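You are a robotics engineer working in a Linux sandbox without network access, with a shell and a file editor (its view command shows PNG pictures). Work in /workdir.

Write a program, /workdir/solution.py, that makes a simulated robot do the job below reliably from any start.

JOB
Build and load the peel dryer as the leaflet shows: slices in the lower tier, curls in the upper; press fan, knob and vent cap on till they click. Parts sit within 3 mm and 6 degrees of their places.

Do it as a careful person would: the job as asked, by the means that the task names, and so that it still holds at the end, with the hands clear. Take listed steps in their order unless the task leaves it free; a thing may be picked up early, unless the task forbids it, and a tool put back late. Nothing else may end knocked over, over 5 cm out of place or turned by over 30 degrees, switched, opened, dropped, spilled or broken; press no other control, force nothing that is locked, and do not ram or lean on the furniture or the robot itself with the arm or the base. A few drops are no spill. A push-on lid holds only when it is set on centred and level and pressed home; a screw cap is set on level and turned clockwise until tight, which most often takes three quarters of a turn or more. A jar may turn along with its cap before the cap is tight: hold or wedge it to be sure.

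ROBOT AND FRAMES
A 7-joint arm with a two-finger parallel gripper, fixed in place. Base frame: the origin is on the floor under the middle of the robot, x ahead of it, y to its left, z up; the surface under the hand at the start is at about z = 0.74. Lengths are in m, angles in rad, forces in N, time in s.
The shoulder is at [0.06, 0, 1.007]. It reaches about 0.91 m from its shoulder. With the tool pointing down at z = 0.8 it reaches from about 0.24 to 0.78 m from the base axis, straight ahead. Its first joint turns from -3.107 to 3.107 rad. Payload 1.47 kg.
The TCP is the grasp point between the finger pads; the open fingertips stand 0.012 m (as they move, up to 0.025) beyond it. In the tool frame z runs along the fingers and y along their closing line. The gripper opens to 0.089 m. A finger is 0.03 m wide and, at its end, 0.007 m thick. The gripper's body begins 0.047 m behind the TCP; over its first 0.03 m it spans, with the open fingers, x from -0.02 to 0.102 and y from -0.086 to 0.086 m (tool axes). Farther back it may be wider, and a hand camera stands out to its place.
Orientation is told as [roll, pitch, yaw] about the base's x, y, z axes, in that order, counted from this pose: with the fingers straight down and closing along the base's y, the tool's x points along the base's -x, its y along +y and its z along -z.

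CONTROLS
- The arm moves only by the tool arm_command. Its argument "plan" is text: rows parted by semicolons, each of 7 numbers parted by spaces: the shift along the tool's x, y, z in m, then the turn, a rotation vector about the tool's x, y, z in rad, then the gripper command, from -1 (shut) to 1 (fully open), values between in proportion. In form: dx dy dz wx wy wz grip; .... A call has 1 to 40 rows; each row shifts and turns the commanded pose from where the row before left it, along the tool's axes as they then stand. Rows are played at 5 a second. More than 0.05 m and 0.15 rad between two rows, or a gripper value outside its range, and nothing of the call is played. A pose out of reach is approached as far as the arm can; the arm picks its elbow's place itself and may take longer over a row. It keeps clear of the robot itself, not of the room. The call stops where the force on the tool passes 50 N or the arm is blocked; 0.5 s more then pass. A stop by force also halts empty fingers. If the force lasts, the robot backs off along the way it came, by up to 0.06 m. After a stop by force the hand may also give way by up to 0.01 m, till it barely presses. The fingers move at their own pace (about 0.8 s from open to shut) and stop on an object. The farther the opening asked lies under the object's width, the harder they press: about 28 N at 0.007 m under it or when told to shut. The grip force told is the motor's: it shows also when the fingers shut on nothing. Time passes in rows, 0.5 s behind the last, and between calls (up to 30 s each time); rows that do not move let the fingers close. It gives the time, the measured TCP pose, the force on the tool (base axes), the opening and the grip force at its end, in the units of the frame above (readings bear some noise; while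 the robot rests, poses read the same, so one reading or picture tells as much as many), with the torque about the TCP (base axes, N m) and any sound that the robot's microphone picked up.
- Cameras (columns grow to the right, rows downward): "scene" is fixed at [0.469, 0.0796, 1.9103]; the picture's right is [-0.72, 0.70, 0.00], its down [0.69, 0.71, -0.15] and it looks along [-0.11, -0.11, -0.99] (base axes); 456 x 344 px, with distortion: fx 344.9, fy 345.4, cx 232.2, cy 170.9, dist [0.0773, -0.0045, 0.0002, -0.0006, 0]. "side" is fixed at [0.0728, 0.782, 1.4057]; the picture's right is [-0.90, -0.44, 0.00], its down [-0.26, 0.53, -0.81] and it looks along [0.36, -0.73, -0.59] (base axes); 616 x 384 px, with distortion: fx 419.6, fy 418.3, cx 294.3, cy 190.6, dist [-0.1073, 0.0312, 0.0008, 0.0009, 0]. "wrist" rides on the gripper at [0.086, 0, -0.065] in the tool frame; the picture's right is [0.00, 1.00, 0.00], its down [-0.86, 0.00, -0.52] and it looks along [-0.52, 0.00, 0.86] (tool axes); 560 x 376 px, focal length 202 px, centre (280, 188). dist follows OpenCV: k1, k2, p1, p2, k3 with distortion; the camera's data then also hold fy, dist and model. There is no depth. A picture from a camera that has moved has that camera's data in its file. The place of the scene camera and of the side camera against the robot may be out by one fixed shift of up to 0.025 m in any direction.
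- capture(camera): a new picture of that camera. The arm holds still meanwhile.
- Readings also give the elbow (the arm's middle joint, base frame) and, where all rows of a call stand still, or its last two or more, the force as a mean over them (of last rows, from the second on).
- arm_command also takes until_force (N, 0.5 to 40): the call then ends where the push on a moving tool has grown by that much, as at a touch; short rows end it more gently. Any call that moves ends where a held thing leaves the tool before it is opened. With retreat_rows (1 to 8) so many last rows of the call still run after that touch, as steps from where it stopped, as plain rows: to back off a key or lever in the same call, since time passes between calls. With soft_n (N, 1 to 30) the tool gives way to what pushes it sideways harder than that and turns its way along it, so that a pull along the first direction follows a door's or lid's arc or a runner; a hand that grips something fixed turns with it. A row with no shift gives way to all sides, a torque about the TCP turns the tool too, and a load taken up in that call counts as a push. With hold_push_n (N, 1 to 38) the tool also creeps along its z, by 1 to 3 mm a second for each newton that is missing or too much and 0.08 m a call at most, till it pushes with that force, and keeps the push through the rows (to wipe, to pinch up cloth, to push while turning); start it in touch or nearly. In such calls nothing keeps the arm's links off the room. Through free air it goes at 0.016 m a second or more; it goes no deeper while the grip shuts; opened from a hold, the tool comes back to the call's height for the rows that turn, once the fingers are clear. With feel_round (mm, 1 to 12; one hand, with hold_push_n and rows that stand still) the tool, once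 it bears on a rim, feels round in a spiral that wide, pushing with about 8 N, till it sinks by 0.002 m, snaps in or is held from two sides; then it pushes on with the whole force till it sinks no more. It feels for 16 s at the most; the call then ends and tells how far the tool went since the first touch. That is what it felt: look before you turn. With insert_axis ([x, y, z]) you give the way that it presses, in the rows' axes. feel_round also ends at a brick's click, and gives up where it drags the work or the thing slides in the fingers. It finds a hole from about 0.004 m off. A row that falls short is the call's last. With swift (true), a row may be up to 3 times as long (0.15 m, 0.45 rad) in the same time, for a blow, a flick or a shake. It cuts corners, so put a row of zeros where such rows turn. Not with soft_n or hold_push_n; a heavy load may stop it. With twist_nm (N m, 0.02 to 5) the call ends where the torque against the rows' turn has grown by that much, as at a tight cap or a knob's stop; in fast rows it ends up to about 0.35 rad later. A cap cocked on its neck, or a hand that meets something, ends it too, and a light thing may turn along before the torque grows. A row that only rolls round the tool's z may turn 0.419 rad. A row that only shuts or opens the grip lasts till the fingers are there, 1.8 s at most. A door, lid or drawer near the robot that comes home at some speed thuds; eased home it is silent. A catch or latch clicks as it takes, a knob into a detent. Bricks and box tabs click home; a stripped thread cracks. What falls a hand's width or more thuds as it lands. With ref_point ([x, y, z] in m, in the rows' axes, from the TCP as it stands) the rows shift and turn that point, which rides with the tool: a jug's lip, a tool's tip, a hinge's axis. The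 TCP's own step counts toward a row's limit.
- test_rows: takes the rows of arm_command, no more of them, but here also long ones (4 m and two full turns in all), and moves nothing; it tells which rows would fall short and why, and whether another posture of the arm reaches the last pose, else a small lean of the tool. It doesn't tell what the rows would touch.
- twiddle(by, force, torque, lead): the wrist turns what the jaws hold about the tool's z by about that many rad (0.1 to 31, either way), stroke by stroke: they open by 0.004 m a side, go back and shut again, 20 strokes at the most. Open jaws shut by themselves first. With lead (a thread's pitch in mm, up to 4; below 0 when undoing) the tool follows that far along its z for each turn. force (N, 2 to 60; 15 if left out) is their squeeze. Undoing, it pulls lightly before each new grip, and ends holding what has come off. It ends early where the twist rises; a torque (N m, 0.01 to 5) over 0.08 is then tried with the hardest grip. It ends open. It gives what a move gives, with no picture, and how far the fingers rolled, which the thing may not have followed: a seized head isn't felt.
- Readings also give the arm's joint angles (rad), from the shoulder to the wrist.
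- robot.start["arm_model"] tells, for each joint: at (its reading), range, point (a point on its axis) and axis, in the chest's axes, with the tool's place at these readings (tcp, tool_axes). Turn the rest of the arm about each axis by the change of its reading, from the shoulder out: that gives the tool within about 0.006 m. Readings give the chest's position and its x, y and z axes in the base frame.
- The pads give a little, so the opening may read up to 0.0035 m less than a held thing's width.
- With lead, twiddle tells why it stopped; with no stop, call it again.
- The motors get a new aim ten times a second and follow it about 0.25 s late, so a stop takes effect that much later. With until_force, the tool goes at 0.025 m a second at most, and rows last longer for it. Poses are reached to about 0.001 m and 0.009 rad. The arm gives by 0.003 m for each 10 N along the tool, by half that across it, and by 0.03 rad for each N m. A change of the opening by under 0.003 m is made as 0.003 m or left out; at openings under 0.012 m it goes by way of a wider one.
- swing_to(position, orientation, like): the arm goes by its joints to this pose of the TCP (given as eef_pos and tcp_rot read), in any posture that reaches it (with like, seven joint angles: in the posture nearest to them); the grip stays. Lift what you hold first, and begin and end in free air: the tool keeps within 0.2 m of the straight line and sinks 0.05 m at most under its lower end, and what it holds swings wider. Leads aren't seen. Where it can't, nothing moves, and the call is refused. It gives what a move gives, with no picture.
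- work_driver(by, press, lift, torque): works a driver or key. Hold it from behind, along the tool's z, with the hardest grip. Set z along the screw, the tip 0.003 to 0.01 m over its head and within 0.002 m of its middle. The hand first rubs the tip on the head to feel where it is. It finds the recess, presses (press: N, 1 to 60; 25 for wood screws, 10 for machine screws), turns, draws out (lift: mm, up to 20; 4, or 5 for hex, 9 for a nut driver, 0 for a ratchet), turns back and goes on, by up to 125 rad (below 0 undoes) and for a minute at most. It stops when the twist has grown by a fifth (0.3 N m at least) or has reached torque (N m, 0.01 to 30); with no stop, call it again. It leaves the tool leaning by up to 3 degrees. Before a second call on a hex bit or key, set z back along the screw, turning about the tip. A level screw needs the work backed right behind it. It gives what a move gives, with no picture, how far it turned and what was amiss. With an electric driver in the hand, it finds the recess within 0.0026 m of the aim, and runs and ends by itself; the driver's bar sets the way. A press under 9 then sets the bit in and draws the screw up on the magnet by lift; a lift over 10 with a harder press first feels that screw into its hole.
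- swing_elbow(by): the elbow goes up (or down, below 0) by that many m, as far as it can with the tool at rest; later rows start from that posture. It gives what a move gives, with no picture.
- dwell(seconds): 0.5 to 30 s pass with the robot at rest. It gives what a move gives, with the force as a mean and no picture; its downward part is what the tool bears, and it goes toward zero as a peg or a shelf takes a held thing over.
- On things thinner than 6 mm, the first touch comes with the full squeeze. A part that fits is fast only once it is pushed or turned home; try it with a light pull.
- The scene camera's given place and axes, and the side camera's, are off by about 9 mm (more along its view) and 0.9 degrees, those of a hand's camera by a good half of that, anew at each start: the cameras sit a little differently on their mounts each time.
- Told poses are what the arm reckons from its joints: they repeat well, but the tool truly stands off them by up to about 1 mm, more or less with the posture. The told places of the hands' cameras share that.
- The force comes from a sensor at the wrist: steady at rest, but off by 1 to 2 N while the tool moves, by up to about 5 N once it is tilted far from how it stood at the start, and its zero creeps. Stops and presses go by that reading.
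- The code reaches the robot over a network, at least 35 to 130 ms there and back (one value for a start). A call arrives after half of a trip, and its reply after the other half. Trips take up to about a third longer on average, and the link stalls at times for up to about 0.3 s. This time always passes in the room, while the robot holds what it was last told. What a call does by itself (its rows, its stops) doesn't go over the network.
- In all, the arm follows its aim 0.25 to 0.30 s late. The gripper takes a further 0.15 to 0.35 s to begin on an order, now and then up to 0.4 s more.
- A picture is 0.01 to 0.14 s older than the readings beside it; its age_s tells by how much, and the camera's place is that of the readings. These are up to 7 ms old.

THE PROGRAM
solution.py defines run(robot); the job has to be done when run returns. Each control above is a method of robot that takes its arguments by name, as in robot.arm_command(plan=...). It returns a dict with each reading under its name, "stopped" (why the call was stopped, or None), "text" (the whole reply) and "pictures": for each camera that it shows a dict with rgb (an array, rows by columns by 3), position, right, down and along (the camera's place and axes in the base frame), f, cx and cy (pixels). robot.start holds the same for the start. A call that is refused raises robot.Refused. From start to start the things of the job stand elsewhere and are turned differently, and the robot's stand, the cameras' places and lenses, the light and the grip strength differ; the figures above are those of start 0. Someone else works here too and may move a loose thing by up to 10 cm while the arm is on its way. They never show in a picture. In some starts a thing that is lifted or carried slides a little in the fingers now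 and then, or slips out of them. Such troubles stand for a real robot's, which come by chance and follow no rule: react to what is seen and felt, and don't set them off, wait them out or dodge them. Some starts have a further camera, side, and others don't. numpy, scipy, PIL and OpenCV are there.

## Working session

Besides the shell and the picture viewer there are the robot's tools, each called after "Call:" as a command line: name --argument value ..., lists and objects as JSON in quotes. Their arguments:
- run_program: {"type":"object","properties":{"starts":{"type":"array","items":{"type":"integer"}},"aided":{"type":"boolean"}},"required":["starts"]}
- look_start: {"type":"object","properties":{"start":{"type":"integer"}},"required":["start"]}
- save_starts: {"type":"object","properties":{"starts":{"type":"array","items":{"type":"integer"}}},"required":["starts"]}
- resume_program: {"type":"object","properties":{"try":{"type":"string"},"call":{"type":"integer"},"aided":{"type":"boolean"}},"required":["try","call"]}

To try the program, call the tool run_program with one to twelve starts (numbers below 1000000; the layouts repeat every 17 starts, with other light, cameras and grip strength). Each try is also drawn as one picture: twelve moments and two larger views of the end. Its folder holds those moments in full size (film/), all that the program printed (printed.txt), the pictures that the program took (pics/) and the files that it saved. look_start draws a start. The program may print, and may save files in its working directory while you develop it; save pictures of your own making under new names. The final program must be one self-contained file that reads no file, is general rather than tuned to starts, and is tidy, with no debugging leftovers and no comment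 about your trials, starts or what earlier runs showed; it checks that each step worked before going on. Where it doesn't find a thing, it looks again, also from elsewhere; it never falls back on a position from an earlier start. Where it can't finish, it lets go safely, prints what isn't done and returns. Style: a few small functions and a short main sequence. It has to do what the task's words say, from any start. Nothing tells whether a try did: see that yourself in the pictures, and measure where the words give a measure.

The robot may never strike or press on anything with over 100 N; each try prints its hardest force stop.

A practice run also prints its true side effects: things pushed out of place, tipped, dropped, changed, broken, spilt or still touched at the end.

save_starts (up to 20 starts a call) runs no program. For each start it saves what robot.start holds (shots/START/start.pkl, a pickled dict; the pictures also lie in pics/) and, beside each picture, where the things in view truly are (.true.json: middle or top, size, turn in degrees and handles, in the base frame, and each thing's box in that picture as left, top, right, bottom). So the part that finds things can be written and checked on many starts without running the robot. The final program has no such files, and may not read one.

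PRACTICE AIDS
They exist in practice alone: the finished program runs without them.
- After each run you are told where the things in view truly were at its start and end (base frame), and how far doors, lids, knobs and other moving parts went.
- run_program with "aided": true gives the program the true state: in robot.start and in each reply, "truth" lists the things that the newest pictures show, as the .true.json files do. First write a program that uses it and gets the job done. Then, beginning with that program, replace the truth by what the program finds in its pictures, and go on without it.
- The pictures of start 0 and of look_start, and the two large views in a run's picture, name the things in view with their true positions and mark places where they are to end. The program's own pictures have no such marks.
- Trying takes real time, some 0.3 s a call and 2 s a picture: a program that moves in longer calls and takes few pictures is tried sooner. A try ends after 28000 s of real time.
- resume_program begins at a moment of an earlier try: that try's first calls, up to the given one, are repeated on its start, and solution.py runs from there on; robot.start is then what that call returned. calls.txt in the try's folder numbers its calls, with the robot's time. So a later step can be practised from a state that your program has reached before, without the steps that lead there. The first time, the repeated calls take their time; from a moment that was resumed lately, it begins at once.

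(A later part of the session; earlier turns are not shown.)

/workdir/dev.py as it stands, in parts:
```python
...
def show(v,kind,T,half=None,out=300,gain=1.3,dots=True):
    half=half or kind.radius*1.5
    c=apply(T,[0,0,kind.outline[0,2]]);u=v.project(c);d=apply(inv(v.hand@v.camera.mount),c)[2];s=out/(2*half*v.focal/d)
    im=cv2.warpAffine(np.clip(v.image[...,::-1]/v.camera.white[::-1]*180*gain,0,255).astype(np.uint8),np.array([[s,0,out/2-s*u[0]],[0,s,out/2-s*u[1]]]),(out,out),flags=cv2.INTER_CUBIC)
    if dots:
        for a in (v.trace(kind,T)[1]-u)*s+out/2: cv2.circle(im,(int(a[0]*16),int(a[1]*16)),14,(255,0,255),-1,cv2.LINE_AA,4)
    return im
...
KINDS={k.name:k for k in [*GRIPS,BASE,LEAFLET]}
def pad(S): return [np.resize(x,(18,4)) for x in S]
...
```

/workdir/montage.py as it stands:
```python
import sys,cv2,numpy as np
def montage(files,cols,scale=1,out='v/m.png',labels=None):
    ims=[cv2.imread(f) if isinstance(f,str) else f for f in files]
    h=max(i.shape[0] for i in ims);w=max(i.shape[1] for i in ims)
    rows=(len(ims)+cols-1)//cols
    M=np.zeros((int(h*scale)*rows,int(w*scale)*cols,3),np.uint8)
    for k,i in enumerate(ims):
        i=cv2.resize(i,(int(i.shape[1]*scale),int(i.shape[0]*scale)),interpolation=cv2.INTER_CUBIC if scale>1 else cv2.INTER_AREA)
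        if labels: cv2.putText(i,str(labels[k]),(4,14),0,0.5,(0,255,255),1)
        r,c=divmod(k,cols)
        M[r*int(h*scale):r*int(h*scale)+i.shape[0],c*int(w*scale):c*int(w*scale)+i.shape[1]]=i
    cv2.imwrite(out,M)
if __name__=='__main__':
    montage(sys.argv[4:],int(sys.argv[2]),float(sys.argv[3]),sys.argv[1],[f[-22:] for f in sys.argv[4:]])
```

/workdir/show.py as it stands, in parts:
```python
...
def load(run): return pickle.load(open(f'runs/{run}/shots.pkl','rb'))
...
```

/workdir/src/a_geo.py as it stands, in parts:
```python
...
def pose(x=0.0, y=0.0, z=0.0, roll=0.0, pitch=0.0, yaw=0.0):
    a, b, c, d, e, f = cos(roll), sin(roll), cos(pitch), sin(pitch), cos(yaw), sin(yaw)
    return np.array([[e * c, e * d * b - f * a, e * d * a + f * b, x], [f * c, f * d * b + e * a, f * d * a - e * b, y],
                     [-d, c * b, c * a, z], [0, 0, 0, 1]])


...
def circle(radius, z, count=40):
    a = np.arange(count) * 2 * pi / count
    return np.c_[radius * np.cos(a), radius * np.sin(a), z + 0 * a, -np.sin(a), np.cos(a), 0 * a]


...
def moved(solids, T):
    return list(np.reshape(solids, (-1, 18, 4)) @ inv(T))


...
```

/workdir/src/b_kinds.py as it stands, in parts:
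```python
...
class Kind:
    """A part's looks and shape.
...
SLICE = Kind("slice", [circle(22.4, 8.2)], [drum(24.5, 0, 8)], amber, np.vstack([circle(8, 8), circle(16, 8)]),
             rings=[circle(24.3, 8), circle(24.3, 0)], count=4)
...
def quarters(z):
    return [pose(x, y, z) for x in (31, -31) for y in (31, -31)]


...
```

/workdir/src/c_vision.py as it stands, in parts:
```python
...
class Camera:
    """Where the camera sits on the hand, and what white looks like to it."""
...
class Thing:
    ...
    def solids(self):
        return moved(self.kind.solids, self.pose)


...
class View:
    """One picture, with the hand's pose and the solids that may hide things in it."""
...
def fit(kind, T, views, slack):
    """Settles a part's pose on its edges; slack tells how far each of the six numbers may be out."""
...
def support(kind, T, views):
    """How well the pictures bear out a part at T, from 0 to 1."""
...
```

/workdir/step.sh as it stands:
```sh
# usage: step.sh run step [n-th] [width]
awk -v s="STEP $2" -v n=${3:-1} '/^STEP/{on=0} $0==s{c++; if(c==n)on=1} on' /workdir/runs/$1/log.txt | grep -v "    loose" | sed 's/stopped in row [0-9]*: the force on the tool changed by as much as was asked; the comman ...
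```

Call:
run_program --starts '[103,104,106,110,111,112,113,114,115,116,117,118]' --aided true

```text
start 103: the program ran to its end; ended at 1103 s after 629 calls; force stops 0; side effects: none; picture: runs/030_start103/film.png
truly, at the start (base frame, m): peel dryer base middle [0.403, 0.353, 0.776], turned -45.0 degrees; air filter middle [0.742, 0.132, 0.775], turned -45.0 degrees; fan guard middle [0.171, 0.371, 0.756], turned 144.0 degrees; drying tier middle [0.036, 0.51, 0.768], turned 49.0 degrees; mandarin slice middle [0.424, 0.161, 0.759], turned -45.0 degrees; mandarin slice middle [0.48, 0.104, 0.759], turned -45.0 degrees; mandarin slice middle [0.537, 0.047, 0.759], turned -45.0 degrees; mandarin slice middle [0.593, -0.009, 0.759], turned -45.0 degrees; drying tier middle [0.309, 0.523, 0.768], turned -45.0 degrees; peel curl middle [0.398, 0.069, 0.756], turned -35.0 degrees; peel curl middle [0.571, -0.082, 0.756], turned 37.0 degrees; peel curl middle [0.498, 0.189, 0.759], turned 94.0 degrees; peel curl middle [0.548, 0.15, 0.759], turned -36.0 degrees; dryer lid middle [0.159, 0.675, 0.759], turned -51.0 degrees; fan middle [0.568, 0.332, 0.758], turned -56.0 degrees; vent cap middle [0.706, 0.18, 0.758], turned -103.0 degrees
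truly, at the end (base frame, m): peel dryer base middle [0.403, 0.353, 0.776], turned -45.0 degrees; air filter middle [0.47, 0.321, 0.773], turned -45.0 degrees; fan guard middle [0.413, 0.376, 0.796], turned 135.0 degrees; drying tier middle [0.415, 0.376, 0.86], turned 45.0 degrees; mandarin slice middle [0.416, 0.419, 0.816], turned 15.0 degrees; mandarin slice middle [0.459, 0.376, 0.816], turned -59.0 degrees; mandarin slice middle [0.415, 0.332, 0.816], turned 60.0 degrees; mandarin slice middle [0.371, 0.377, 0.816], turned -45.0 degrees; drying tier middle [0.415, 0.376, 0.826], turned -45.0 degrees; peel curl middle [0.415, 0.332, 0.857], turned -145.0 degrees; peel curl middle [0.371, 0.376, 0.857], turned 42.0 degrees; peel curl middle [0.416, 0.419, 0.857], turned 169.0 degrees; peel curl middle [0.46, 0.375, 0.857], turned -51.0 degrees; dryer lid middle [0.414, 0.375, 0.885], turned -45.0 degrees; fan middle [0.414, 0.376, 0.775], turned 19.0 degrees; vent cap middle [0.414, 0.375, 0.897], turned -43.0 degrees
The dryer is built and loaded.
real 1249 cpu 143 pics 110

start 104: the program ran to its end; ended at 1054 s after 605 calls; force stops 0; side effects: none; picture: runs/030_start104/film.png
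truly, at the start (base frame, m): peel dryer base middle [0.53, 0.006, 0.776], turned -92.0 degrees; air filter middle [0.618, -0.381, 0.775], turned -90.0 degrees; fan guard middle [0.372, 0.197, 0.756], turned -10.0 degrees; drying tier middle [0.394, 0.438, 0.768], turned 25.0 degrees; mandarin slice middle [0.413, -0.136, 0.759], turned -90.0 degrees; mandarin slice middle [0.413, -0.216, 0.759], turned -90.0 degrees; mandarin slice middle [0.413, -0.296, 0.759], turned -90.0 degrees; mandarin slice middle [0.413, -0.376, 0.759], turned -90.0 degrees; drying tier middle [0.589, 0.209, 0.768], turned -90.0 degrees; peel curl middle [0.549, -0.211, 0.759], turned -79.0 degrees; peel curl middle [0.351, -0.329, 0.759], turned -85.0 degrees; peel curl middle [0.49, -0.276, 0.759], turned 70.0 degrees; peel curl middle [0.491, -0.363, 0.759], turned -163.0 degrees; dryer lid middle [0.635, 0.394, 0.759], turned 77.0 degrees; fan middle [0.562, -0.14, 0.758], turned 7.0 degrees; vent cap middle [0.782, -0.281, 0.75], turned 97.0 degrees
truly, at the end (base frame, m): peel dryer base middle [0.53, 0.006, 0.776], turned -92.0 degrees; air filter middle [0.551, -0.065, 0.773], turned -93.0 degrees; fan guard middle [0.555, 0.013, 0.796], turned -2.0 degrees; drying tier middle [0.555, 0.012, 0.86], turned -2.0 degrees; mandarin slice middle [0.587, 0.042, 0.816], turned -33.0 degrees; mandarin slice middle [0.584, -0.019, 0.816], turned -106.0 degrees; mandarin slice middle [0.523, -0.018, 0.816], turned -47.0 degrees; mandarin slice middle [0.525, 0.044, 0.816], turned -106.0 degrees; drying tier middle [0.555, 0.012, 0.826], turned -92.0 degrees; peel curl middle [0.587, 0.042, 0.857], turned -7.0 degrees; peel curl middle [0.523, 0.043, 0.857], turned -90.0 degrees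; peel curl middle [0.523, -0.017, 0.857], turned 142.0 degrees; peel curl middle [0.584, -0.02, 0.857], turned -166.0 degrees; dryer lid middle [0.554, 0.013, 0.885], turned -2.0 degrees; fan middle [0.554, 0.013, 0.775], turned 95.0 degrees; vent cap middle [0.554, 0.013, 0.897], turned 95.0 degrees
The dryer is built and loaded.
real 1209 cpu 131 pics 108

start 106: the program ran to its end; ended at 1160 s after 666 calls; force stops 0; side effects: none; picture: runs/030_start106/film.png
truly, at the start (base frame, m): peel dryer base middle [0.391, 0.279, 0.776], turned 128.0 degrees; air filter middle [0.774, 0.094, 0.775], turned -45.0 degrees; fan guard middle [0.224, 0.367, 0.756], turned -45.0 degrees; drying tier middle [0.057, 0.544, 0.768], turned -139.0 degrees; mandarin slice middle [0.456, 0.124, 0.759], turned -45.0 degrees; mandarin slice middle [0.512, 0.067, 0.759], turned -45.0 degrees; mandarin slice middle [0.568, 0.01, 0.759], turned -45.0 degrees; mandarin slice middle [0.624, -0.047, 0.759], turned -45.0 degrees; drying tier middle [0.344, 0.487, 0.768], turned -45.0 degrees; peel curl middle [0.556, 0.11, 0.759], turned 61.0 degrees; peel curl middle [0.62, 0.155, 0.759], turned 57.0 degrees; peel curl middle [0.499, -0.013, 0.759], turned -115.0 degrees; peel curl middle [0.701, -0.017, 0.759], turned 29.0 degrees; dryer lid middle [0.242, 0.612, 0.759], turned -128.0 degrees; fan middle [0.633, 0.264, 0.758], turned 70.0 degrees; vent cap middle [0.691, 0.215, 0.758], turned 61.0 degrees
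truly, at the end (base frame, m): peel dryer base middle [0.391, 0.278, 0.776], turned 129.0 degrees; air filter middle [0.329, 0.319, 0.773], turned -51.0 degrees; fan guard middle [0.378, 0.257, 0.796], turned -51.0 degrees; drying tier middle [0.378, 0.256, 0.86], turned 129.0 degrees; mandarin slice middle [0.335, 0.26, 0.816], turned -37.0 degrees; mandarin slice middle [0.382, 0.3, 0.816], turned 24.0 degrees; mandarin slice middle [0.421, 0.251, 0.816], turned -52.0 degrees; mandarin slice middle [0.373, 0.212, 0.816], turned 38.0 degrees; drying tier middle [0.378, 0.256, 0.826], turned -51.0 degrees; peel curl middle [0.382, 0.299, 0.857], turned 129.0 degrees; peel curl middle [0.423, 0.251, 0.857], turned 36.0 degrees; peel curl middle [0.335, 0.26, 0.857], turned -121.0 degrees; peel curl middle [0.373, 0.212, 0.857], turned 113.0 degrees; dryer lid middle [0.378, 0.257, 0.885], turned -141.0 degrees; fan middle [0.378, 0.257, 0.775], turned -160.0 degrees; vent cap middle [0.378, 0.257, 0.897], turned 128.0 degrees
Trying again: the tier is not where it seemed.
The dryer is built and loaded.
real 1262 cpu 144 pics 119

start 110: the program ran to its end; ended at 1057 s after 618 calls; force stops 0; side effects: none; picture: runs/030_start110/film.png
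truly, at the start (base frame, m): peel dryer base middle [0.531, 0.344, 0.776], turned -36.0 degrees; air filter middle [0.883, 0.132, 0.775], turned -45.0 degrees; fan guard middle [0.278, 0.452, 0.756], turned -35.0 degrees; drying tier middle [0.168, 0.581, 0.768], turned -44.0 degrees; mandarin slice middle [0.565, 0.161, 0.759], turned -45.0 degrees; mandarin slice middle [0.622, 0.104, 0.759], turned -45.0 degrees; mandarin slice middle [0.678, 0.047, 0.759], turned -45.0 degrees; mandarin slice middle [0.735, -0.009, 0.759], turned -45.0 degrees; drying tier middle [0.45, 0.523, 0.768], turned -45.0 degrees; peel curl middle [0.64, 0.235, 0.759], turned -45.0 degrees; peel curl middle [0.672, 0.157, 0.759], turned -54.0 degrees; peel curl middle [0.642, -0.014, 0.759], turned 37.0 degrees; peel curl middle [0.733, 0.188, 0.759], turned -81.0 degrees; dryer lid middle [0.312, 0.668, 0.759], turned 127.0 degrees; fan middle [0.703, 0.288, 0.758], turned 168.0 degrees; vent cap middle [0.796, 0.25, 0.758], turned -4.0 degrees
truly, at the end (base frame, m): peel dryer base middle [0.531, 0.344, 0.776], turned -36.0 degrees; air filter middle [0.601, 0.322, 0.773], turned -36.0 degrees; fan guard middle [0.539, 0.369, 0.796], turned -36.0 degrees; drying tier middle [0.539, 0.368, 0.86], turned -36.0 degrees; mandarin slice middle [0.582, 0.376, 0.816], turned -50.0 degrees; mandarin slice middle [0.497, 0.361, 0.816], turned -81.0 degrees; mandarin slice middle [0.532, 0.412, 0.816], turned 23.0 degrees; mandarin slice middle [0.545, 0.324, 0.816], turned 54.0 degrees; drying tier middle [0.539, 0.369, 0.826], turned -36.0 degrees; peel curl middle [0.496, 0.361, 0.857], turned -51.0 degrees; peel curl middle [0.582, 0.375, 0.857], turned -60.0 degrees; peel curl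 middle [0.546, 0.325, 0.857], turned 137.0 degrees; peel curl middle [0.533, 0.411, 0.857], turned 3.0 degrees; dryer lid middle [0.538, 0.368, 0.885], turned 144.0 degrees; fan middle [0.538, 0.368, 0.775], turned 147.0 degrees; vent cap middle [0.538, 0.368, 0.897], turned 35.0 degrees
The dryer is built and loaded.
real 1217 cpu 147 pics 106

start 111: the program ran to its end; ended at 1239 s after 725 calls; force stops 0; side effects: none; picture: runs/030_start111/film.png
truly, at the start (base frame, m): peel dryer base middle [0.525, 0.06, 0.776], turned -90.0 degrees; air filter middle [0.57, -0.325, 0.775], turned -89.0 degrees; fan guard middle [0.374, 0.257, 0.756], turned -90.0 degrees; drying tier middle [0.349, 0.478, 0.768], turned -45.0 degrees; mandarin slice middle [0.362, -0.082, 0.759], turned -89.0 degrees; mandarin slice middle [0.363, -0.162, 0.759], turned -89.0 degrees; mandarin slice middle [0.364, -0.242, 0.759], turned -89.0 degrees; mandarin slice middle [0.365, -0.322, 0.759], turned -89.0 degrees; drying tier middle [0.522, 0.248, 0.768], turned -90.0 degrees; peel curl middle [0.286, -0.083, 0.757], turned -97.0 degrees; peel curl middle [0.467, -0.121, 0.759], turned 3.0 degrees; peel curl middle [0.475, -0.182, 0.759], turned -144.0 degrees; peel curl middle [0.297, -0.183, 0.759], turned -5.0 degrees; dryer lid middle [0.576, 0.453, 0.759], turned 136.0 degrees; fan middle [0.596, -0.103, 0.758], turned 2.0 degrees; vent cap middle [0.59, -0.172, 0.758], turned 4.0 degrees
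truly, at the end (base frame, m): peel dryer base middle [0.525, 0.06, 0.776], turned -90.0 degrees; air filter middle [0.549, -0.01, 0.773], turned -90.0 degrees; fan guard middle [0.549, 0.068, 0.796], turned -90.0 degrees; drying tier middle [0.549, 0.068, 0.86], turned -90.0 degrees; mandarin slice middle [0.581, 0.099, 0.816], turned 126.0 degrees; mandarin slice middle [0.518, 0.036, 0.816], turned -44.0 degrees; mandarin slice middle [0.579, 0.036, 0.816], turned -89.0 degrees; mandarin slice middle [0.518, 0.098, 0.816], turned -90.0 degrees; drying tier middle [0.55, 0.067, 0.826], turned -90.0 degrees; peel curl middle [0.578, 0.037, 0.857], turned -123.0 degrees; peel curl middle [0.579, 0.099, 0.857], turned 108.0 degrees; peel curl middle [0.518, 0.036, 0.857], turned -72.0 degrees; peel curl middle [0.517, 0.099, 0.857], turned 71.0 degrees; dryer lid middle [0.548, 0.069, 0.885], turned 90.0 degrees; fan middle [0.549, 0.068, 0.775], turned 47.0 degrees; vent cap middle [0.548, 0.069, 0.897], turned 29.0 degrees
Trying again: the part slipped out of the fingers.
SKIP the slice could not be fitted
The dryer is built and loaded.
real 1322 cpu 164 pics 127

start 112: the program ran to its end; ended at 1097 s after 641 calls; force stops 0; side effects: none; picture: runs/030_start112/film.png
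truly, at the start (base frame, m): peel dryer base middle [0.487, -0.045, 0.776], turned -89.0 degrees; air filter middle [0.568, -0.431, 0.775], turned -90.0 degrees; fan guard middle [0.33, 0.136, 0.756], turned 85.0 degrees; drying tier middle [0.367, 0.357, 0.768], turned 107.0 degrees; mandarin slice middle [0.363, -0.186, 0.759], turned -90.0 degrees; mandarin slice middle [0.363, -0.266, 0.759], turned -90.0 degrees; mandarin slice middle [0.363, -0.346, 0.759], turned -90.0 degrees; mandarin slice middle [0.363, -0.426, 0.759], turned -90.0 degrees; drying tier middle [0.538, 0.151, 0.768], turned -90.0 degrees; peel curl middle [0.438, -0.424, 0.759], turned 9.0 degrees; peel curl middle [0.487, -0.24, 0.759], turned 33.0 degrees; peel curl middle [0.468, -0.345, 0.759], turned 50.0 degrees; peel curl middle [0.283, -0.252, 0.756], turned -51.0 degrees; dryer lid middle [0.549, 0.328, 0.759], turned 5.0 degrees; fan middle [0.731, -0.344, 0.75], turned 178.0 degrees; vent cap middle [0.587, -0.247, 0.758], turned -93.0 degrees
truly, at the end (base frame, m): peel dryer base middle [0.486, -0.045, 0.776], turned -89.0 degrees; air filter middle [0.512, -0.115, 0.773], turned -89.0 degrees; fan guard middle [0.509, -0.038, 0.796], turned -179.0 degrees; drying tier middle [0.51, -0.038, 0.86], turned 1.0 degrees; mandarin slice middle [0.541, -0.068, 0.816], turned -103.0 degrees; mandarin slice middle [0.476, -0.006, 0.816], turned -75.0 degrees; mandarin slice middle [0.54, -0.005, 0.816], turned 1.0 degrees; mandarin slice middle [0.478, -0.069, 0.816], turned -13.0 degrees; drying tier middle [0.509, -0.037, 0.826], turned -89.0 degrees; peel curl middle [0.54, -0.006, 0.857], turned 100.0 degrees; peel curl middle [0.542, -0.068, 0.857], turned 18.0 degrees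; peel curl middle [0.478, -0.007, 0.857], turned 52.0 degrees; peel curl middle [0.48, -0.07, 0.857], turned 33.0 degrees; dryer lid middle [0.51, -0.037, 0.885], turned 1.0 degrees; fan middle [0.51, -0.037, 0.775], turned -15.0 degrees; vent cap middle [0.51, -0.037, 0.897], turned -62.0 degrees
The dryer is built and loaded.
real 1229 cpu 143 pics 114

start 113: the program ran to its end; ended at 1631 s after 874 calls; force stops 0; side effects: none; picture: runs/030_start113/film.png
truly, at the start (base frame, m): peel dryer base middle [0.428, -0.028, 0.776], turned -88.0 degrees; air filter middle [0.518, -0.431, 0.775], turned -90.0 degrees; fan guard middle [0.32, 0.172, 0.756], turned -88.0 degrees; drying tier middle [0.315, 0.342, 0.768], turned -88.0 degrees; mandarin slice middle [0.313, -0.186, 0.759], turned -90.0 degrees; mandarin slice middle [0.313, -0.266, 0.759], turned -90.0 degrees; mandarin slice middle [0.313, -0.346, 0.759], turned -90.0 degrees; mandarin slice middle [0.313, -0.426, 0.759], turned -90.0 degrees; drying tier middle [0.49, 0.177, 0.768], turned -88.0 degrees; peel curl middle [0.423, -0.154, 0.759], turned -139.0 degrees; peel curl middle [0.234, -0.246, 0.757], turned 21.0 degrees; peel curl middle [0.418, -0.345, 0.759], turned 50.0 degrees; peel curl middle [0.443, -0.423, 0.759], turned -158.0 degrees; dryer lid middle [0.517, 0.373, 0.759], turned 150.0 degrees; fan middle [0.533, -0.197, 0.758], turned -9.0 degrees; vent cap middle [0.682, -0.294, 0.75], turned 178.0 degrees
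truly, at the end (base frame, m): peel dryer base middle [0.428, -0.028, 0.776], turned -88.0 degrees; air filter middle [0.454, -0.097, 0.773], turned -87.0 degrees; fan guard middle [0.451, -0.019, 0.796], turned 2.0 degrees; drying tier middle [0.451, -0.018, 0.86], turned -178.0 degrees; mandarin slice middle [0.483, -0.049, 0.816], turned -42.0 degrees; mandarin slice middle [0.417, 0.011, 0.816], turned -73.0 degrees; mandarin slice middle [0.481, 0.015, 0.816], turned 13.0 degrees; mandarin slice middle [0.422, -0.05, 0.816], turned 14.0 degrees; drying tier middle [0.45, -0.019, 0.826], turned -88.0 degrees; peel curl middle [0.418, 0.013, 0.857], turned -92.0 degrees; peel curl middle [0.421, -0.051, 0.857], turned -131.0 degrees; peel curl middle [0.485, -0.048, 0.857], turned 48.0 degrees; peel curl middle [0.481, 0.013, 0.857], turned -67.0 degrees; dryer lid middle [0.45, -0.018, 0.885], turned 92.0 degrees; fan middle [0.451, -0.019, 0.775], turned -32.0 degrees; vent cap middle [0.45, -0.018, 0.897], turned -149.0 degrees
Trying again: the knob is not where it seemed.
Trying again: the knob has to be set down and gripped anew.
SKIP the slice could not be fitted
Trying again: no curl was found that can be gripped.
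The dryer is built and loaded.
real 1699 cpu 314 pics 169

start 114: the program ran to its end; ended at 1065 s after 629 calls; force stops 0; side effects: none; picture: runs/030_start114/film.png
truly, at the start (base frame, m): peel dryer base middle [0.466, -0.092, 0.776], turned -89.0 degrees; air filter middle [0.568, -0.481, 0.775], turned -90.0 degrees; fan guard middle [0.364, 0.085, 0.756], turned -87.0 degrees; drying tier middle [0.341, 0.259, 0.768], turned 27.0 degrees; mandarin slice middle [0.363, -0.236, 0.759], turned -90.0 degrees; mandarin slice middle [0.363, -0.316, 0.759], turned -90.0 degrees; mandarin slice middle [0.363, -0.396, 0.759], turned -90.0 degrees; mandarin slice middle [0.363, -0.476, 0.759], turned -90.0 degrees; drying tier middle [0.533, 0.094, 0.768], turned -87.0 degrees; peel curl middle [0.284, -0.475, 0.757], turned 14.0 degrees; peel curl middle [0.293, -0.346, 0.759], turned 39.0 degrees; peel curl middle [0.468, -0.395, 0.759], turned 50.0 degrees; peel curl middle [0.455, -0.472, 0.759], turned -3.0 degrees; dryer lid middle [0.537, 0.285, 0.759], turned 171.0 degrees; fan middle [0.542, -0.239, 0.758], turned -107.0 degrees; vent cap middle [0.694, -0.358, 0.75], turned 172.0 degrees
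truly, at the end (base frame, m): peel dryer base middle [0.465, -0.092, 0.776], turned -89.0 degrees; air filter middle [0.49, -0.161, 0.773], turned -89.0 degrees; fan guard middle [0.49, -0.082, 0.796], turned -179.0 degrees; drying tier middle [0.49, -0.084, 0.86], turned 1.0 degrees; mandarin slice middle [0.521, -0.114, 0.816], turned -89.0 degrees; mandarin slice middle [0.457, -0.053, 0.816], turned -75.0 degrees; mandarin slice middle [0.521, -0.052, 0.816], turned 1.0 degrees; mandarin slice middle [0.458, -0.115, 0.816], turned 15.0 degrees; drying tier middle [0.489, -0.083, 0.826], turned -89.0 degrees; peel curl middle [0.459, -0.115, 0.857], turned 100.0 degrees; peel curl middle [0.459, -0.052, 0.857], turned 46.0 degrees; peel curl middle [0.521, -0.115, 0.857], turned 50.0 degrees; peel curl middle [0.521, -0.052, 0.857], turned 88.0 degrees; dryer lid middle [0.49, -0.083, 0.885], turned -179.0 degrees; fan middle [0.489, -0.083, 0.775], turned -121.0 degrees; vent cap middle [0.49, -0.083, 0.897], turned -163.0 degrees
The dryer is built and loaded.
real 1209 cpu 136 pics 109

start 115: the program ran to its end; ended at 1265 s after 741 calls; force stops 0; side effects: none; picture: runs/030_start115/film.png
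truly, at the start (base frame, m): peel dryer base middle [0.474, 0.353, 0.776], turned -45.0 degrees; air filter middle [0.812, 0.132, 0.775], turned -45.0 degrees; fan guard middle [0.257, 0.4, 0.756], turned -41.0 degrees; drying tier middle [0.129, 0.513, 0.768], turned -41.0 degrees; mandarin slice middle [0.494, 0.161, 0.759], turned -45.0 degrees; mandarin slice middle [0.551, 0.104, 0.759], turned -45.0 degrees; mandarin slice middle [0.607, 0.047, 0.759], turned -45.0 degrees; mandarin slice middle [0.664, -0.009, 0.759], turned -45.0 degrees; drying tier middle [0.369, 0.528, 0.768], turned -41.0 degrees; peel curl middle [0.561, 0.206, 0.759], turned -117.0 degrees; peel curl middle [0.625, 0.178, 0.759], turned 25.0 degrees; peel curl middle [0.491, 0.047, 0.756], turned -103.0 degrees; peel curl middle [0.75, 0.052, 0.759], turned 76.0 degrees; dryer lid middle [0.227, 0.683, 0.759], turned 74.0 degrees; fan middle [0.643, 0.306, 0.758], turned -45.0 degrees; vent cap middle [0.69, 0.212, 0.758], turned 14.0 degrees
truly, at the end (base frame, m): peel dryer base middle [0.474, 0.353, 0.776], turned -45.0 degrees; air filter middle [0.54, 0.321, 0.773], turned -45.0 degrees; fan guard middle [0.484, 0.375, 0.796], turned -45.0 degrees; drying tier middle [0.485, 0.376, 0.86], turned -45.0 degrees; mandarin slice middle [0.528, 0.376, 0.816], turned -59.0 degrees; mandarin slice middle [0.485, 0.42, 0.816], turned 31.0 degrees; mandarin slice middle [0.441, 0.376, 0.816], turned -31.0 degrees; mandarin slice middle [0.484, 0.33, 0.816], turned 45.0 degrees; drying tier middle [0.485, 0.376, 0.826], turned -135.0 degrees; peel curl middle [0.53, 0.376, 0.857], turned -131.0 degrees; peel curl middle [0.443, 0.376, 0.857], turned 10.0 degrees; peel curl middle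 [0.484, 0.332, 0.857], turned -32.0 degrees; peel curl middle [0.485, 0.419, 0.857], turned 166.0 degrees; dryer lid middle [0.485, 0.376, 0.885], turned 45.0 degrees; fan middle [0.485, 0.376, 0.775], turned -98.0 degrees; vent cap middle [0.485, 0.376, 0.897], turned 37.0 degrees
The dryer is built and loaded.
real 1354 cpu 154 pics 124

start 116: the program ran to its end; ended at 1304 s after 725 calls; force stops 0; side effects: none; picture: runs/030_start116/film.png
truly, at the start (base frame, m): peel dryer base middle [0.394, 0.419, 0.776], turned -49.0 degrees; air filter middle [0.742, 0.203, 0.775], turned -45.0 degrees; fan guard middle [0.189, 0.473, 0.756], turned -45.0 degrees; drying tier middle [0.052, 0.64, 0.768], turned 84.0 degrees; mandarin slice middle [0.424, 0.231, 0.759], turned -45.0 degrees; mandarin slice middle [0.48, 0.175, 0.759], turned -45.0 degrees; mandarin slice middle [0.537, 0.118, 0.759], turned -45.0 degrees; mandarin slice middle [0.593, 0.062, 0.759], turned -45.0 degrees; drying tier middle [0.309, 0.593, 0.768], turned -45.0 degrees; peel curl middle [0.478, 0.302, 0.759], turned -160.0 degrees; peel curl middle [0.533, 0.225, 0.759], turned 48.0 degrees; peel curl middle [0.584, 0.188, 0.759], turned 155.0 degrees; peel curl middle [0.557, -0.019, 0.755], turned -56.0 degrees; dryer lid middle [0.2, 0.782, 0.757], turned -128.0 degrees; fan middle [0.697, 0.245, 0.758], turned -131.0 degrees; vent cap middle [0.607, 0.262, 0.758], turned -77.0 degrees
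truly, at the end (base frame, m): peel dryer base middle [0.394, 0.419, 0.776], turned -49.0 degrees; air filter middle [0.458, 0.383, 0.773], turned -49.0 degrees; fan guard middle [0.406, 0.442, 0.796], turned -49.0 degrees; drying tier middle [0.406, 0.442, 0.86], turned 42.0 degrees; mandarin slice middle [0.408, 0.485, 0.816], turned 11.0 degrees; mandarin slice middle [0.403, 0.396, 0.816], turned -4.0 degrees; mandarin slice middle [0.45, 0.438, 0.816], turned -65.0 degrees; mandarin slice middle [0.363, 0.444, 0.816], turned -48.0 degrees; drying tier middle [0.406, 0.441, 0.826], turned -48.0 degrees; peel curl middle [0.404, 0.398, 0.857], turned -73.0 degrees; peel curl middle [0.409, 0.485, 0.857], turned 119.0 degrees; peel curl middle [0.45, 0.439, 0.857], turned 136.0 degrees; peel curl middle [0.362, 0.444, 0.857], turned -55.0 degrees; dryer lid middle [0.405, 0.441, 0.885], turned 42.0 degrees; fan middle [0.406, 0.441, 0.775], turned -60.0 degrees; vent cap middle [0.405, 0.441, 0.897], turned -67.0 degrees
Trying again: the part slipped out of the fingers.
Trying again: the knob has to be set down and gripped anew.
Trying again: the knob has to be set down and gripped anew.
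The dryer is built and loaded.
real 1343 cpu 180 pics 130

start 117: the program ran to its end; ended at 1044 s after 607 calls; force stops 0; side effects: none; picture: runs/030_start117/film.png
truly, at the start (base frame, m): peel dryer base middle [0.513, -0.091, 0.776], turned -91.0 degrees; air filter middle [0.56, -0.491, 0.775], turned -91.0 degrees; fan guard middle [0.343, 0.108, 0.756], turned -121.0 degrees; drying tier middle [0.396, 0.339, 0.768], turned -153.0 degrees; mandarin slice middle [0.359, -0.243, 0.759], turned -91.0 degrees; mandarin slice middle [0.358, -0.323, 0.759], turned -91.0 degrees; mandarin slice middle [0.357, -0.403, 0.759], turned -91.0 degrees; mandarin slice middle [0.355, -0.483, 0.759], turned -91.0 degrees; drying tier middle [0.543, 0.116, 0.768], turned -90.0 degrees; peel curl middle [0.494, -0.295, 0.759], turned 36.0 degrees; peel curl middle [0.291, -0.424, 0.759], turned -115.0 degrees; peel curl middle [0.284, -0.327, 0.757], turned 89.0 degrees; peel curl middle [0.293, -0.226, 0.759], turned 174.0 degrees; dryer lid middle [0.602, 0.293, 0.759], turned -19.0 degrees; fan middle [0.567, -0.248, 0.758], turned -91.0 degrees; vent cap middle [0.719, -0.391, 0.75], turned -121.0 degrees
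truly, at the end (base frame, m): peel dryer base middle [0.513, -0.091, 0.776], turned -91.0 degrees; air filter middle [0.536, -0.162, 0.773], turned -91.0 degrees; fan guard middle [0.537, -0.083, 0.796], turned 89.0 degrees; drying tier middle [0.538, -0.082, 0.86], turned 179.0 degrees; mandarin slice middle [0.569, -0.115, 0.816], turned -92.0 degrees; mandarin slice middle [0.508, -0.051, 0.816], turned -92.0 degrees; mandarin slice middle [0.507, -0.113, 0.816], turned -1.0 degrees; mandarin slice middle [0.57, -0.052, 0.816], turned 14.0 degrees; drying tier middle [0.538, -0.083, 0.826], turned -91.0 degrees; peel curl middle [0.569, -0.113, 0.857], turned 20.0 degrees; peel curl middle [0.569, -0.052, 0.857], turned -11.0 degrees; peel curl middle [0.505, -0.114, 0.857], turned 162.0 degrees; peel curl middle [0.508, -0.051, 0.857], turned 128.0 degrees; dryer lid middle [0.537, -0.081, 0.885], turned -91.0 degrees; fan middle [0.537, -0.083, 0.775], turned -107.0 degrees; vent cap middle [0.537, -0.081, 0.897], turned 56.0 degrees
The dryer is built and loaded.
real 1193 cpu 141 pics 107

start 118: the program ran to its end; ended at 1150 s after 654 calls; force stops 0; side effects: none; picture: runs/030_start118/film.png
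truly, at the start (base frame, m): peel dryer base middle [0.474, -0.081, 0.776], turned -95.0 degrees; air filter middle [0.568, -0.481, 0.775], turned -90.0 degrees; fan guard middle [0.347, 0.135, 0.756], turned 92.0 degrees; drying tier middle [0.379, 0.296, 0.768], turned -96.0 degrees; mandarin slice middle [0.363, -0.236, 0.759], turned -90.0 degrees; mandarin slice middle [0.363, -0.316, 0.759], turned -90.0 degrees; mandarin slice middle [0.363, -0.396, 0.759], turned -90.0 degrees; mandarin slice middle [0.363, -0.476, 0.759], turned -90.0 degrees; drying tier middle [0.538, 0.101, 0.768], turned -90.0 degrees; peel curl middle [0.441, -0.384, 0.759], turned 180.0 degrees; peel curl middle [0.501, -0.302, 0.759], turned -134.0 degrees; peel curl middle [0.287, -0.204, 0.756], turned 133.0 degrees; peel curl middle [0.452, -0.492, 0.759], turned 75.0 degrees; dryer lid middle [0.596, 0.301, 0.758], turned -170.0 degrees; fan middle [0.591, -0.31, 0.758], turned -76.0 degrees; vent cap middle [0.735, -0.45, 0.75], turned 175.0 degrees
truly, at the end (base frame, m): peel dryer base middle [0.473, -0.082, 0.776], turned -95.0 degrees; air filter middle [0.491, -0.154, 0.773], turned -95.0 degrees; fan guard middle [0.499, -0.077, 0.796], turned -5.0 degrees; drying tier middle [0.498, -0.077, 0.86], turned -95.0 degrees; mandarin slice middle [0.525, -0.111, 0.816], turned -95.0 degrees; mandarin slice middle [0.531, -0.049, 0.816], turned -5.0 degrees; mandarin slice middle [0.469, -0.044, 0.816], turned -64.0 degrees; mandarin slice middle [0.464, -0.107, 0.816], turned 11.0 degrees; drying tier middle [0.497, -0.077, 0.826], turned -95.0 degrees; peel curl middle [0.53, -0.048, 0.857], turned -95.0 degrees; peel curl middle [0.526, -0.111, 0.857], turned -153.0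 degrees; peel curl middle [0.468, -0.043, 0.857], turned -53.0 degrees; peel curl middle [0.463, -0.104, 0.857], turned 160.0 degrees; dryer lid middle [0.497, -0.076, 0.885], turned 175.0 degrees; fan middle [0.498, -0.076, 0.775], turned -96.0 degrees; vent cap middle [0.497, -0.076, 0.897], turned 5.0 degrees
Trying again: the part slipped out of the fingers.
The dryer is built and loaded.
real 1258 cpu 151 pics 115
```

```bash
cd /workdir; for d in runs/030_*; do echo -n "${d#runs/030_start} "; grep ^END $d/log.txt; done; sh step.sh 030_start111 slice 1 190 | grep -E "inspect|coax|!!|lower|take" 
```

```text
103 END filter 1.0; fan 0.5; guard 1.4; tier 0.8 0.8; slice 1.8/1.3 0.9/0.2 0.7/0.2 1.5/1.0; curl 0.7/0.2 0.6/0.2 1.8/1.3 1.9/1.5; lid 0.7; cap 0.7
104 END filter 0.7; fan 0.3; guard 0.8; tier 1.4 1.4; slice 1.3/0.1 0.2/1.4 1.5/0.1 1.4/0.1; curl 1.3/0.1 2.6/2.4 0.8/0.9 1.1/0.9; lid 0.3; cap 0.3
106 END filter 1.6; fan 0.7; guard 0.7; tier 0.9 0.9; slice 1.8/0.8 0.3/0.7 1.1/0.7 1.1/0.6; curl 1.3/0.8 2.3/1.5 1.8/0.8 1.1/0.6; lid 0.7; cap 0.7
110 END filter 1.3; fan 0.6; guard 1.0; tier 1.0 0.4; slice 1.0/0.3 1.7/1.7 0.6/0.3 1.0/1.9; curl 0.7/0.3 0.1/0.3 0.5/0.3 1.3/0.9; lid 0.6; cap 0.6
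111 END filter 0.7; fan 0.0; guard 0.0; tier 1.4 0.0; slice 1.0/1.0 1.0/1.0 1.4/2.0 1.0/1.0; curl 2.0/2.0 1.0/1.0 1.0/1.0 1.0/1.0; lid 1.4; cap 1.4
112 END filter 0.8; fan 0.4; guard 1.7; tier 1.0 1.4; slice 1.0/0.7 2.3/1.6 0.3/0.7 1.7/0.7; curl 1.0/0.6 1.1/0.6 0.9/0.7 2.0/0.6; lid 0.4; cap 0.4
113 END filter 0.9; fan 0.7; guard 0.7; tier 1.7 1.4; slice 0.8/0.9 2.7/0.9 2.2/2.2 1.2/2.2; curl 2.8/1.4 0.8/0.9 1.6/1.9 0.6/1.1; lid 2.1; cap 2.1
114 END filter 1.3; fan 0.6; guard 2.0; tier 0.6 1.2; slice 0.6/0.7 0.3/0.6 1.7/1.6 0.4/0.7; curl 0.6/0.8 2.0/1.6 1.1/0.8 1.7/0.7; lid 1.3; cap 1.3
115 END filter 1.4; fan 0.5; guard 1.5; tier 0.5 0.5; slice 1.2/0.8 0.6/0.2 0.6/0.2 2.2/2.4; curl 0.9/1.2 1.6/1.8 1.3/1.0 0.6/0.8; lid 0.5; cap 0.5
116 END filter 1.7; fan 0.9; guard 1.5; tier 0.9 1.5; slice 2.0/1.1 1.3/1.3 0.7/0.3 0.2/0.7; curl 1.0/1.1 1.0/0.7 1.4/0.3 1.1/1.1; lid 1.9; cap 1.9
117 END filter 0.3; fan 0.4; guard 0.4; tier 1.0 1.7; slice 1.4/0.7 1.6/0.6 1.7/0.7 1.6/0.7; curl 2.4/0.8 1.0/0.7 0.6/2.1 1.6/0.7; lid 2.4; cap 2.4
118 END filter 0.6; fan 0.4; guard 1.6; tier 1.1 1.0; slice 1.5/0.5 1.1/0.5 1.5/0.6 2.7/1.9; curl 1.2/1.8 1.3/0.5 1.5/1.9 1.1/1.8; lid 0.6; cap 0.6
  take call 249
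   !! seat_part the part slipped out of the fingers
  inspect 0 built; awry [] loose [] true []
  take call 287
    lower 0 True [0.4,0.6,7.9,-0.1,0.0,0.1]
  inspect 1 built; awry [] loose [] true [[0.3,-0.6,-1.3]]
  take call 321
    lower 0 True [0.4,0.2,7.2,-0.0,-0.2,-0.0]
  inspect 2 built; awry [[-0.3,0.5,-0.9,-8.3,-0.4,0.2]] loose [] true [[-1.0,-0.2,-1.6],[0.3,-0.7,-1.4]]
  coax call 351
  inspect 2 built; awry [] loose [] true [[0.7,-0.4,-1.2],[0.2,-0.8,-1.4]]
  take call 364
    lower 0 True [-0.6,-0.0,8.1,0.0,0.1,-0.0]
  inspect 3 built; awry [] loose [] true [[1.0,0.3,-1.0],[0.9,-0.3,-1.0],[0.2,-0.6,-1.2]]
  take call 394
    lower 0 True [-0.2,0.4,7.9,-0.2,0.1,-0.1]
  inspect 4 built; awry [[-2.1,0.3,0.4,-6.1,9.9,2.0]] loose [] true [[0.9,0.1,-1.0],[0.8,-0.5,-1.0],[0.2,-0.8,-1.2],[0.1,-1.4,-1.2]]
  coax call 424
  inspect 4 built; awry [[-0.1,-0.1,-0.3,-5.0,7.6,2.5]] loose [] true [[0.8,0.4,-1.2],[0.8,-0.2,-1.2],[0.1,-0.5,-1.3],[0.3,0.9,-1.3]]
  coax call 437
  inspect 4 built; awry [[0.1,-0.0,-0.0,-6.2,7.2,2.6]] loose [] true [[0.7,0.4,-1.2],[0.6,-0.2,-1.2],[-0.1,-0.5,-1.4],[0.1,0.9,-1.3]]
   !! carry_out the slice could not be fitted
```

```bash
cd /workdir && sh step.sh 030_start113 slice 1 190 | grep -E "inspect|coax|!!|lower|take"; grep -c coax runs/030_*/log.txt | tr '\n' ' '
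```

```text
  take call 382
    lower 0 True [0.1,0.0,8.4,-0.0,0.2,0.1]
  inspect 1 built; awry [] loose [] true [[0.8,0.9,-1.1]]
  take call 415
    lower 0 True [0.0,0.4,9.3,-0.3,0.0,0.2]
  inspect 2 built; awry [[-0.6,1.8,0.0,-0.0,0.0,-0.0]] loose [] true [[1.1,1.0,-1.2],[0.7,-0.7,-1.3]]
  coax call 446
  inspect 2 built; awry [] loose [] true [[1.0,0.8,-1.1],[3.5,-0.7,-0.6]]
  take call 459
    lower 0 True [0.6,-0.5,8.1,-0.3,-0.0,0.0]
  inspect 3 built; awry [[-1.9,-2.5,-1.3,-4.8,6.5,2.7]] loose [] true [[1.0,0.8,-1.0],[0.5,-0.2,-1.1],[3.5,-0.6,-0.5]]
  coax call 490
  inspect 3 built; awry [] loose [] true [[0.4,1.9,-1.4],[-0.0,-0.2,-1.5],[3.0,0.4,-0.9]]
  take call 503
    lower 0 True [-0.1,-0.5,8.6,-0.0,-0.1,0.1]
  inspect 4 built; awry [[-0.1,-2.0,-1.2,-8.1,0.7,-0.3],[-0.3,-0.1,-0.4,-12.8,-2.2,0.9]] loose [] true [[0.6,1.9,-1.1],[-0.2,0.2,-1.3],[0.1,-0.1,-1.2],[3.0,0.3,-0.6]]
  coax call 534
  coax call 541
  inspect 4 built; awry [[-0.2,0.0,-2.1,-8.8,-1.7,0.7]] loose [] true [[0.6,2.0,-1.2],[-0.3,0.4,-1.3],[0.1,-0.1,-1.3],[2.1,0.4,-0.9]]
  coax call 554
  inspect 4 built; awry [[-0.5,-0.6,-2.2,-10.4,-0.8,0.3]] loose [] true [[0.6,1.8,-1.2],[0.8,0.1,-1.1],[0.1,-0.3,-1.3],[2.1,0.2,-0.9]]
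   !! carry_out the slice could not be fitted
runs/030_start103/log.txt:1 runs/030_start104/log.txt:1 runs/030_start106/log.txt:2 runs/030_start110/log.txt:0 runs/030_start111/log.txt:4 runs/030_start112/log.txt:2 runs/030_start113/log.txt:5 runs/030_start114/log.txt:1 runs/030_start115/log.txt:4 runs/030_start116/log.txt:1 runs/030_start117/log.txt:0 runs/030_start118/log.txt:0 
```

```bash
cd /workdir && cat > insp.py <<'E'
"""Collect all inspection picture pairs of soft steps into insp.pkl"""
import sys,re,glob,pickle,gc
out=[]
for pat in sys.argv[1:]:
  for d in sorted(glob.glob('runs/'+pat)):
    L=pickle.load(open(d+'/log.pkl','rb')); step=None; pics=[]; n=0
    for l in open(d+'/log.txt'):
        if l.startswith('STEP'): step=l.split()[1]
        m=re.match(r'\s+pic (\d+)',l)
        if m: pics.append(int(m.group(1)))
        if l.startswith('  inspect') and step in('slice','curl'):
            out.append(dict(run=d[5:],step=step,pics=pics[-2:],L=[L[i] for i in pics[-2:]],line=l.strip(),after=L[pics[-1]+1]['base'] if pics[-1]+1<len(L) else None))
    del L; gc.collect()
pickle.dump(out,open('insp.pkl','wb')); print(len(out))
E
python insp.py '029_*' '030_*' && cat > t9.py <<'E'
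from dev import *
I=pickle.load(open('insp.pkl','rb')); ims=[];lab=[]
for h in I:
    if h['step']=='slice' and h['run'] in('030_start111','030_start113') and h['line'].startswith('inspect 4'):
        if any(h['run'] in l for l in lab): continue
        for p in h['L']:
            cam=Camera(); cam.mount,cam.white=p['mount'],p['white']; v=View(cam,p,p['hand'],pad(p['solids'])); v.p=p
            ims.append(show(v,SLICE,h['after']@pose(z=73),half=80,out=600,dots=False,gain=1.1)); lab.append(h['run'])
montage(ims,2,1,'v/m.png',lab)
E
python t9.py
```

```text
221
```

View /workdir/v/m.png

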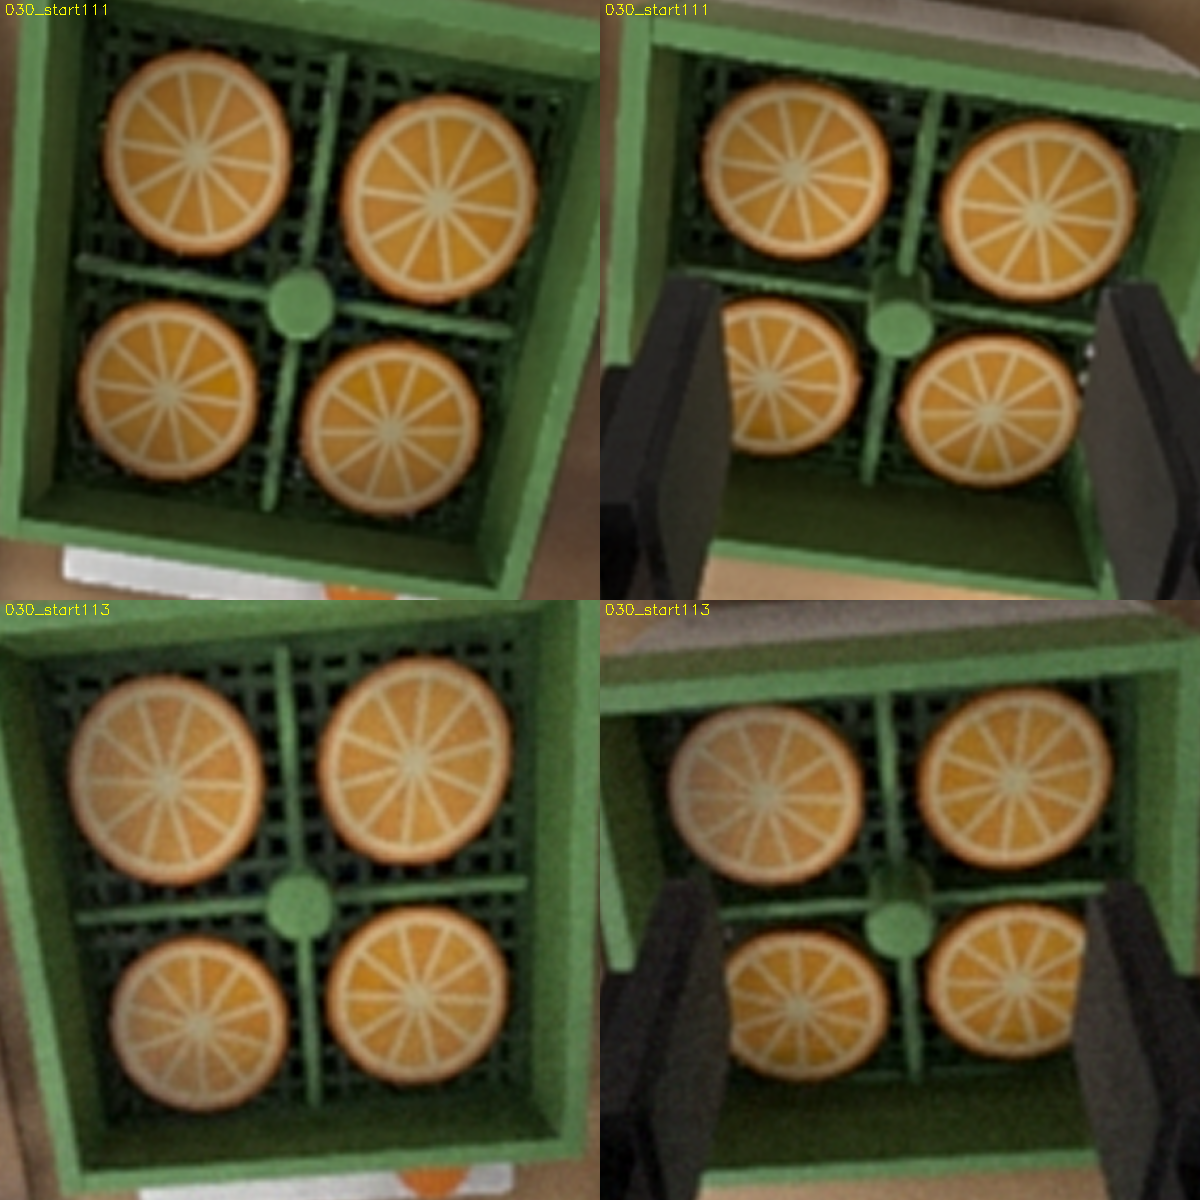

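```bash
cd /workdir && cat > t9.py <<'E'
from dev import *
import sys
I=pickle.load(open('insp.pkl','rb'))
def cases(step):
    word={'slice':'mandarin slice','curl':'peel curl'}[step]
    for h in I:
        if h['step']!=step or h['after'] is None: continue
        p=h['L'][0]; cam=Camera(); cam.mount,cam.white=p['mount'],p['white']
        B=h['after']; dryer=moved([s for k,T in p['built'] for s in Thing(KINDS[k],T).solids()],B)
        V=[View(cam,q,q['hand'],pad(q['solids'])+dryer) for q in h['L']]
        for v,q in zip(V,h['L']): v.p=q
        z={'slice':73,'curl':107}[step]; tr=p['truth']
        tier=[t for t in tr if t['name']=='drying tier' and 'centre' in t and abs(t['centre'][2]*1000-740-z-13)<4 and norm(np.multiply(t['centre'][:2],1000)-B[:2,3])<10]
        if not tier: continue
        for t in tr:
            if t['name']==word and 'centre' in t and norm(np.multiply(t['centre'][:2],1000)-B[:2,3])<70 and abs(t['centre'][2]*1000-740-z-6)<9:
                c=np.multiply(t['centre'],1000); seat=min(quarters(z),key=lambda s:norm((B@s)[:2,3]-c[:2]))
                yield h,V,B@seat,c[:2]-np.multiply(tier[0]['centre'][:2],1000)+B[:2,3],t['tilt']
if __name__=='__main__':
    C=list(cases('slice')); print(len(C),'tilted',[(c[0]['run'],c[4]) for c in C if 2<c[4]<178])
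    def K(edges,rings=()): return Kind('s',edges,SLICE.solids,amber,SLICE.patch,rings=rings)
    for name,kind in [('cur',SLICE)]+[(f'top{r}',K([circle(r,8.2)])) for r in (22.4,23,23.5,24)]+[(f'top{r}+{q}',K([circle(r,8.2),circle(q,8.2)])) for r,q in ((23.3,19.5),(23.3,20.2))]:
        E=[];S=[];Tl=[];Z=[]
        for h,V,seat,true,tilt in C:
            T=fit(kind,seat,V,[3,3,.2,.002,.002,0]); E.append(T[:2,3]-true); S.append(support(kind,T,V))
            F=fit(kind,T,V,[3,3,3,.1,.1,0]); Tl.append(np.degrees(np.arccos(min(1,F[2,2])))); Z.append(F[2,3]-seat[2,3])
        E=np.array(E); n=norm(E,axis=1); print(name,'mean',E.mean(0).round(2),'rms',np.sqrt((n**2).mean()).round(2),'p95,max',np.percentile(n,[95,100]).round(1),'sup',np.percentile(S,[0,50]).round(2),'tilt',np.percentile(Tl,[50,95,100]).round(1),'z',np.percentile(Z,[0,50,100]).round(1),flush=True)
E
time python t9.py
```

```text
309 tilted []
cur mean [0.49 0.23] rms 1.01 p95,max [2.  2.7] sup [0.79 0.92] tilt [2.9 5.5 7.2] z [-2.6 -0.8  1.5]
top22.4 mean [0.47 0.17] rms 1.72 p95,max [2.8 3.7] sup [0.66 0.82] tilt [4.  7.2 9. ] z [-2.2  1.1  5. ]
top23 mean [0.52 0.21] rms 1.21 p95,max [1.9 2.5] sup [0.86 0.91] tilt [2.7 5.5 6.3] z [-2.3  0.5  3.5]
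top23.5 mean [0.49 0.22] rms 1.07 p95,max [1.8 2.5] sup [0.89 0.93] tilt [2.2 5.5 7.2] z [-2.1  0.1  2.8]
top24 mean [0.34 0.21] rms 0.83 p95,max [1.4 1.8] sup [0.8  0.93] tilt [1.3 7.7 9.8] z [-3.5 -0.7  1.4]
top23.3+19.5 mean [0.63 0.24] rms 1.11 p95,max [1.8 2.4] sup [0.67 0.72] tilt [3.8 8.2 9.8] z [-1.7  1.   3.4]
top23.3+20.2 mean [0.42 0.2 ] rms 0.81 p95,max [1.4 2.1] sup [0.63 0.77] tilt [1.1 6.4 7.3] z [-2.2 -0.3  2.8]
real	0m44.969s
user	0m43.462s
sys	0m1.165s
```

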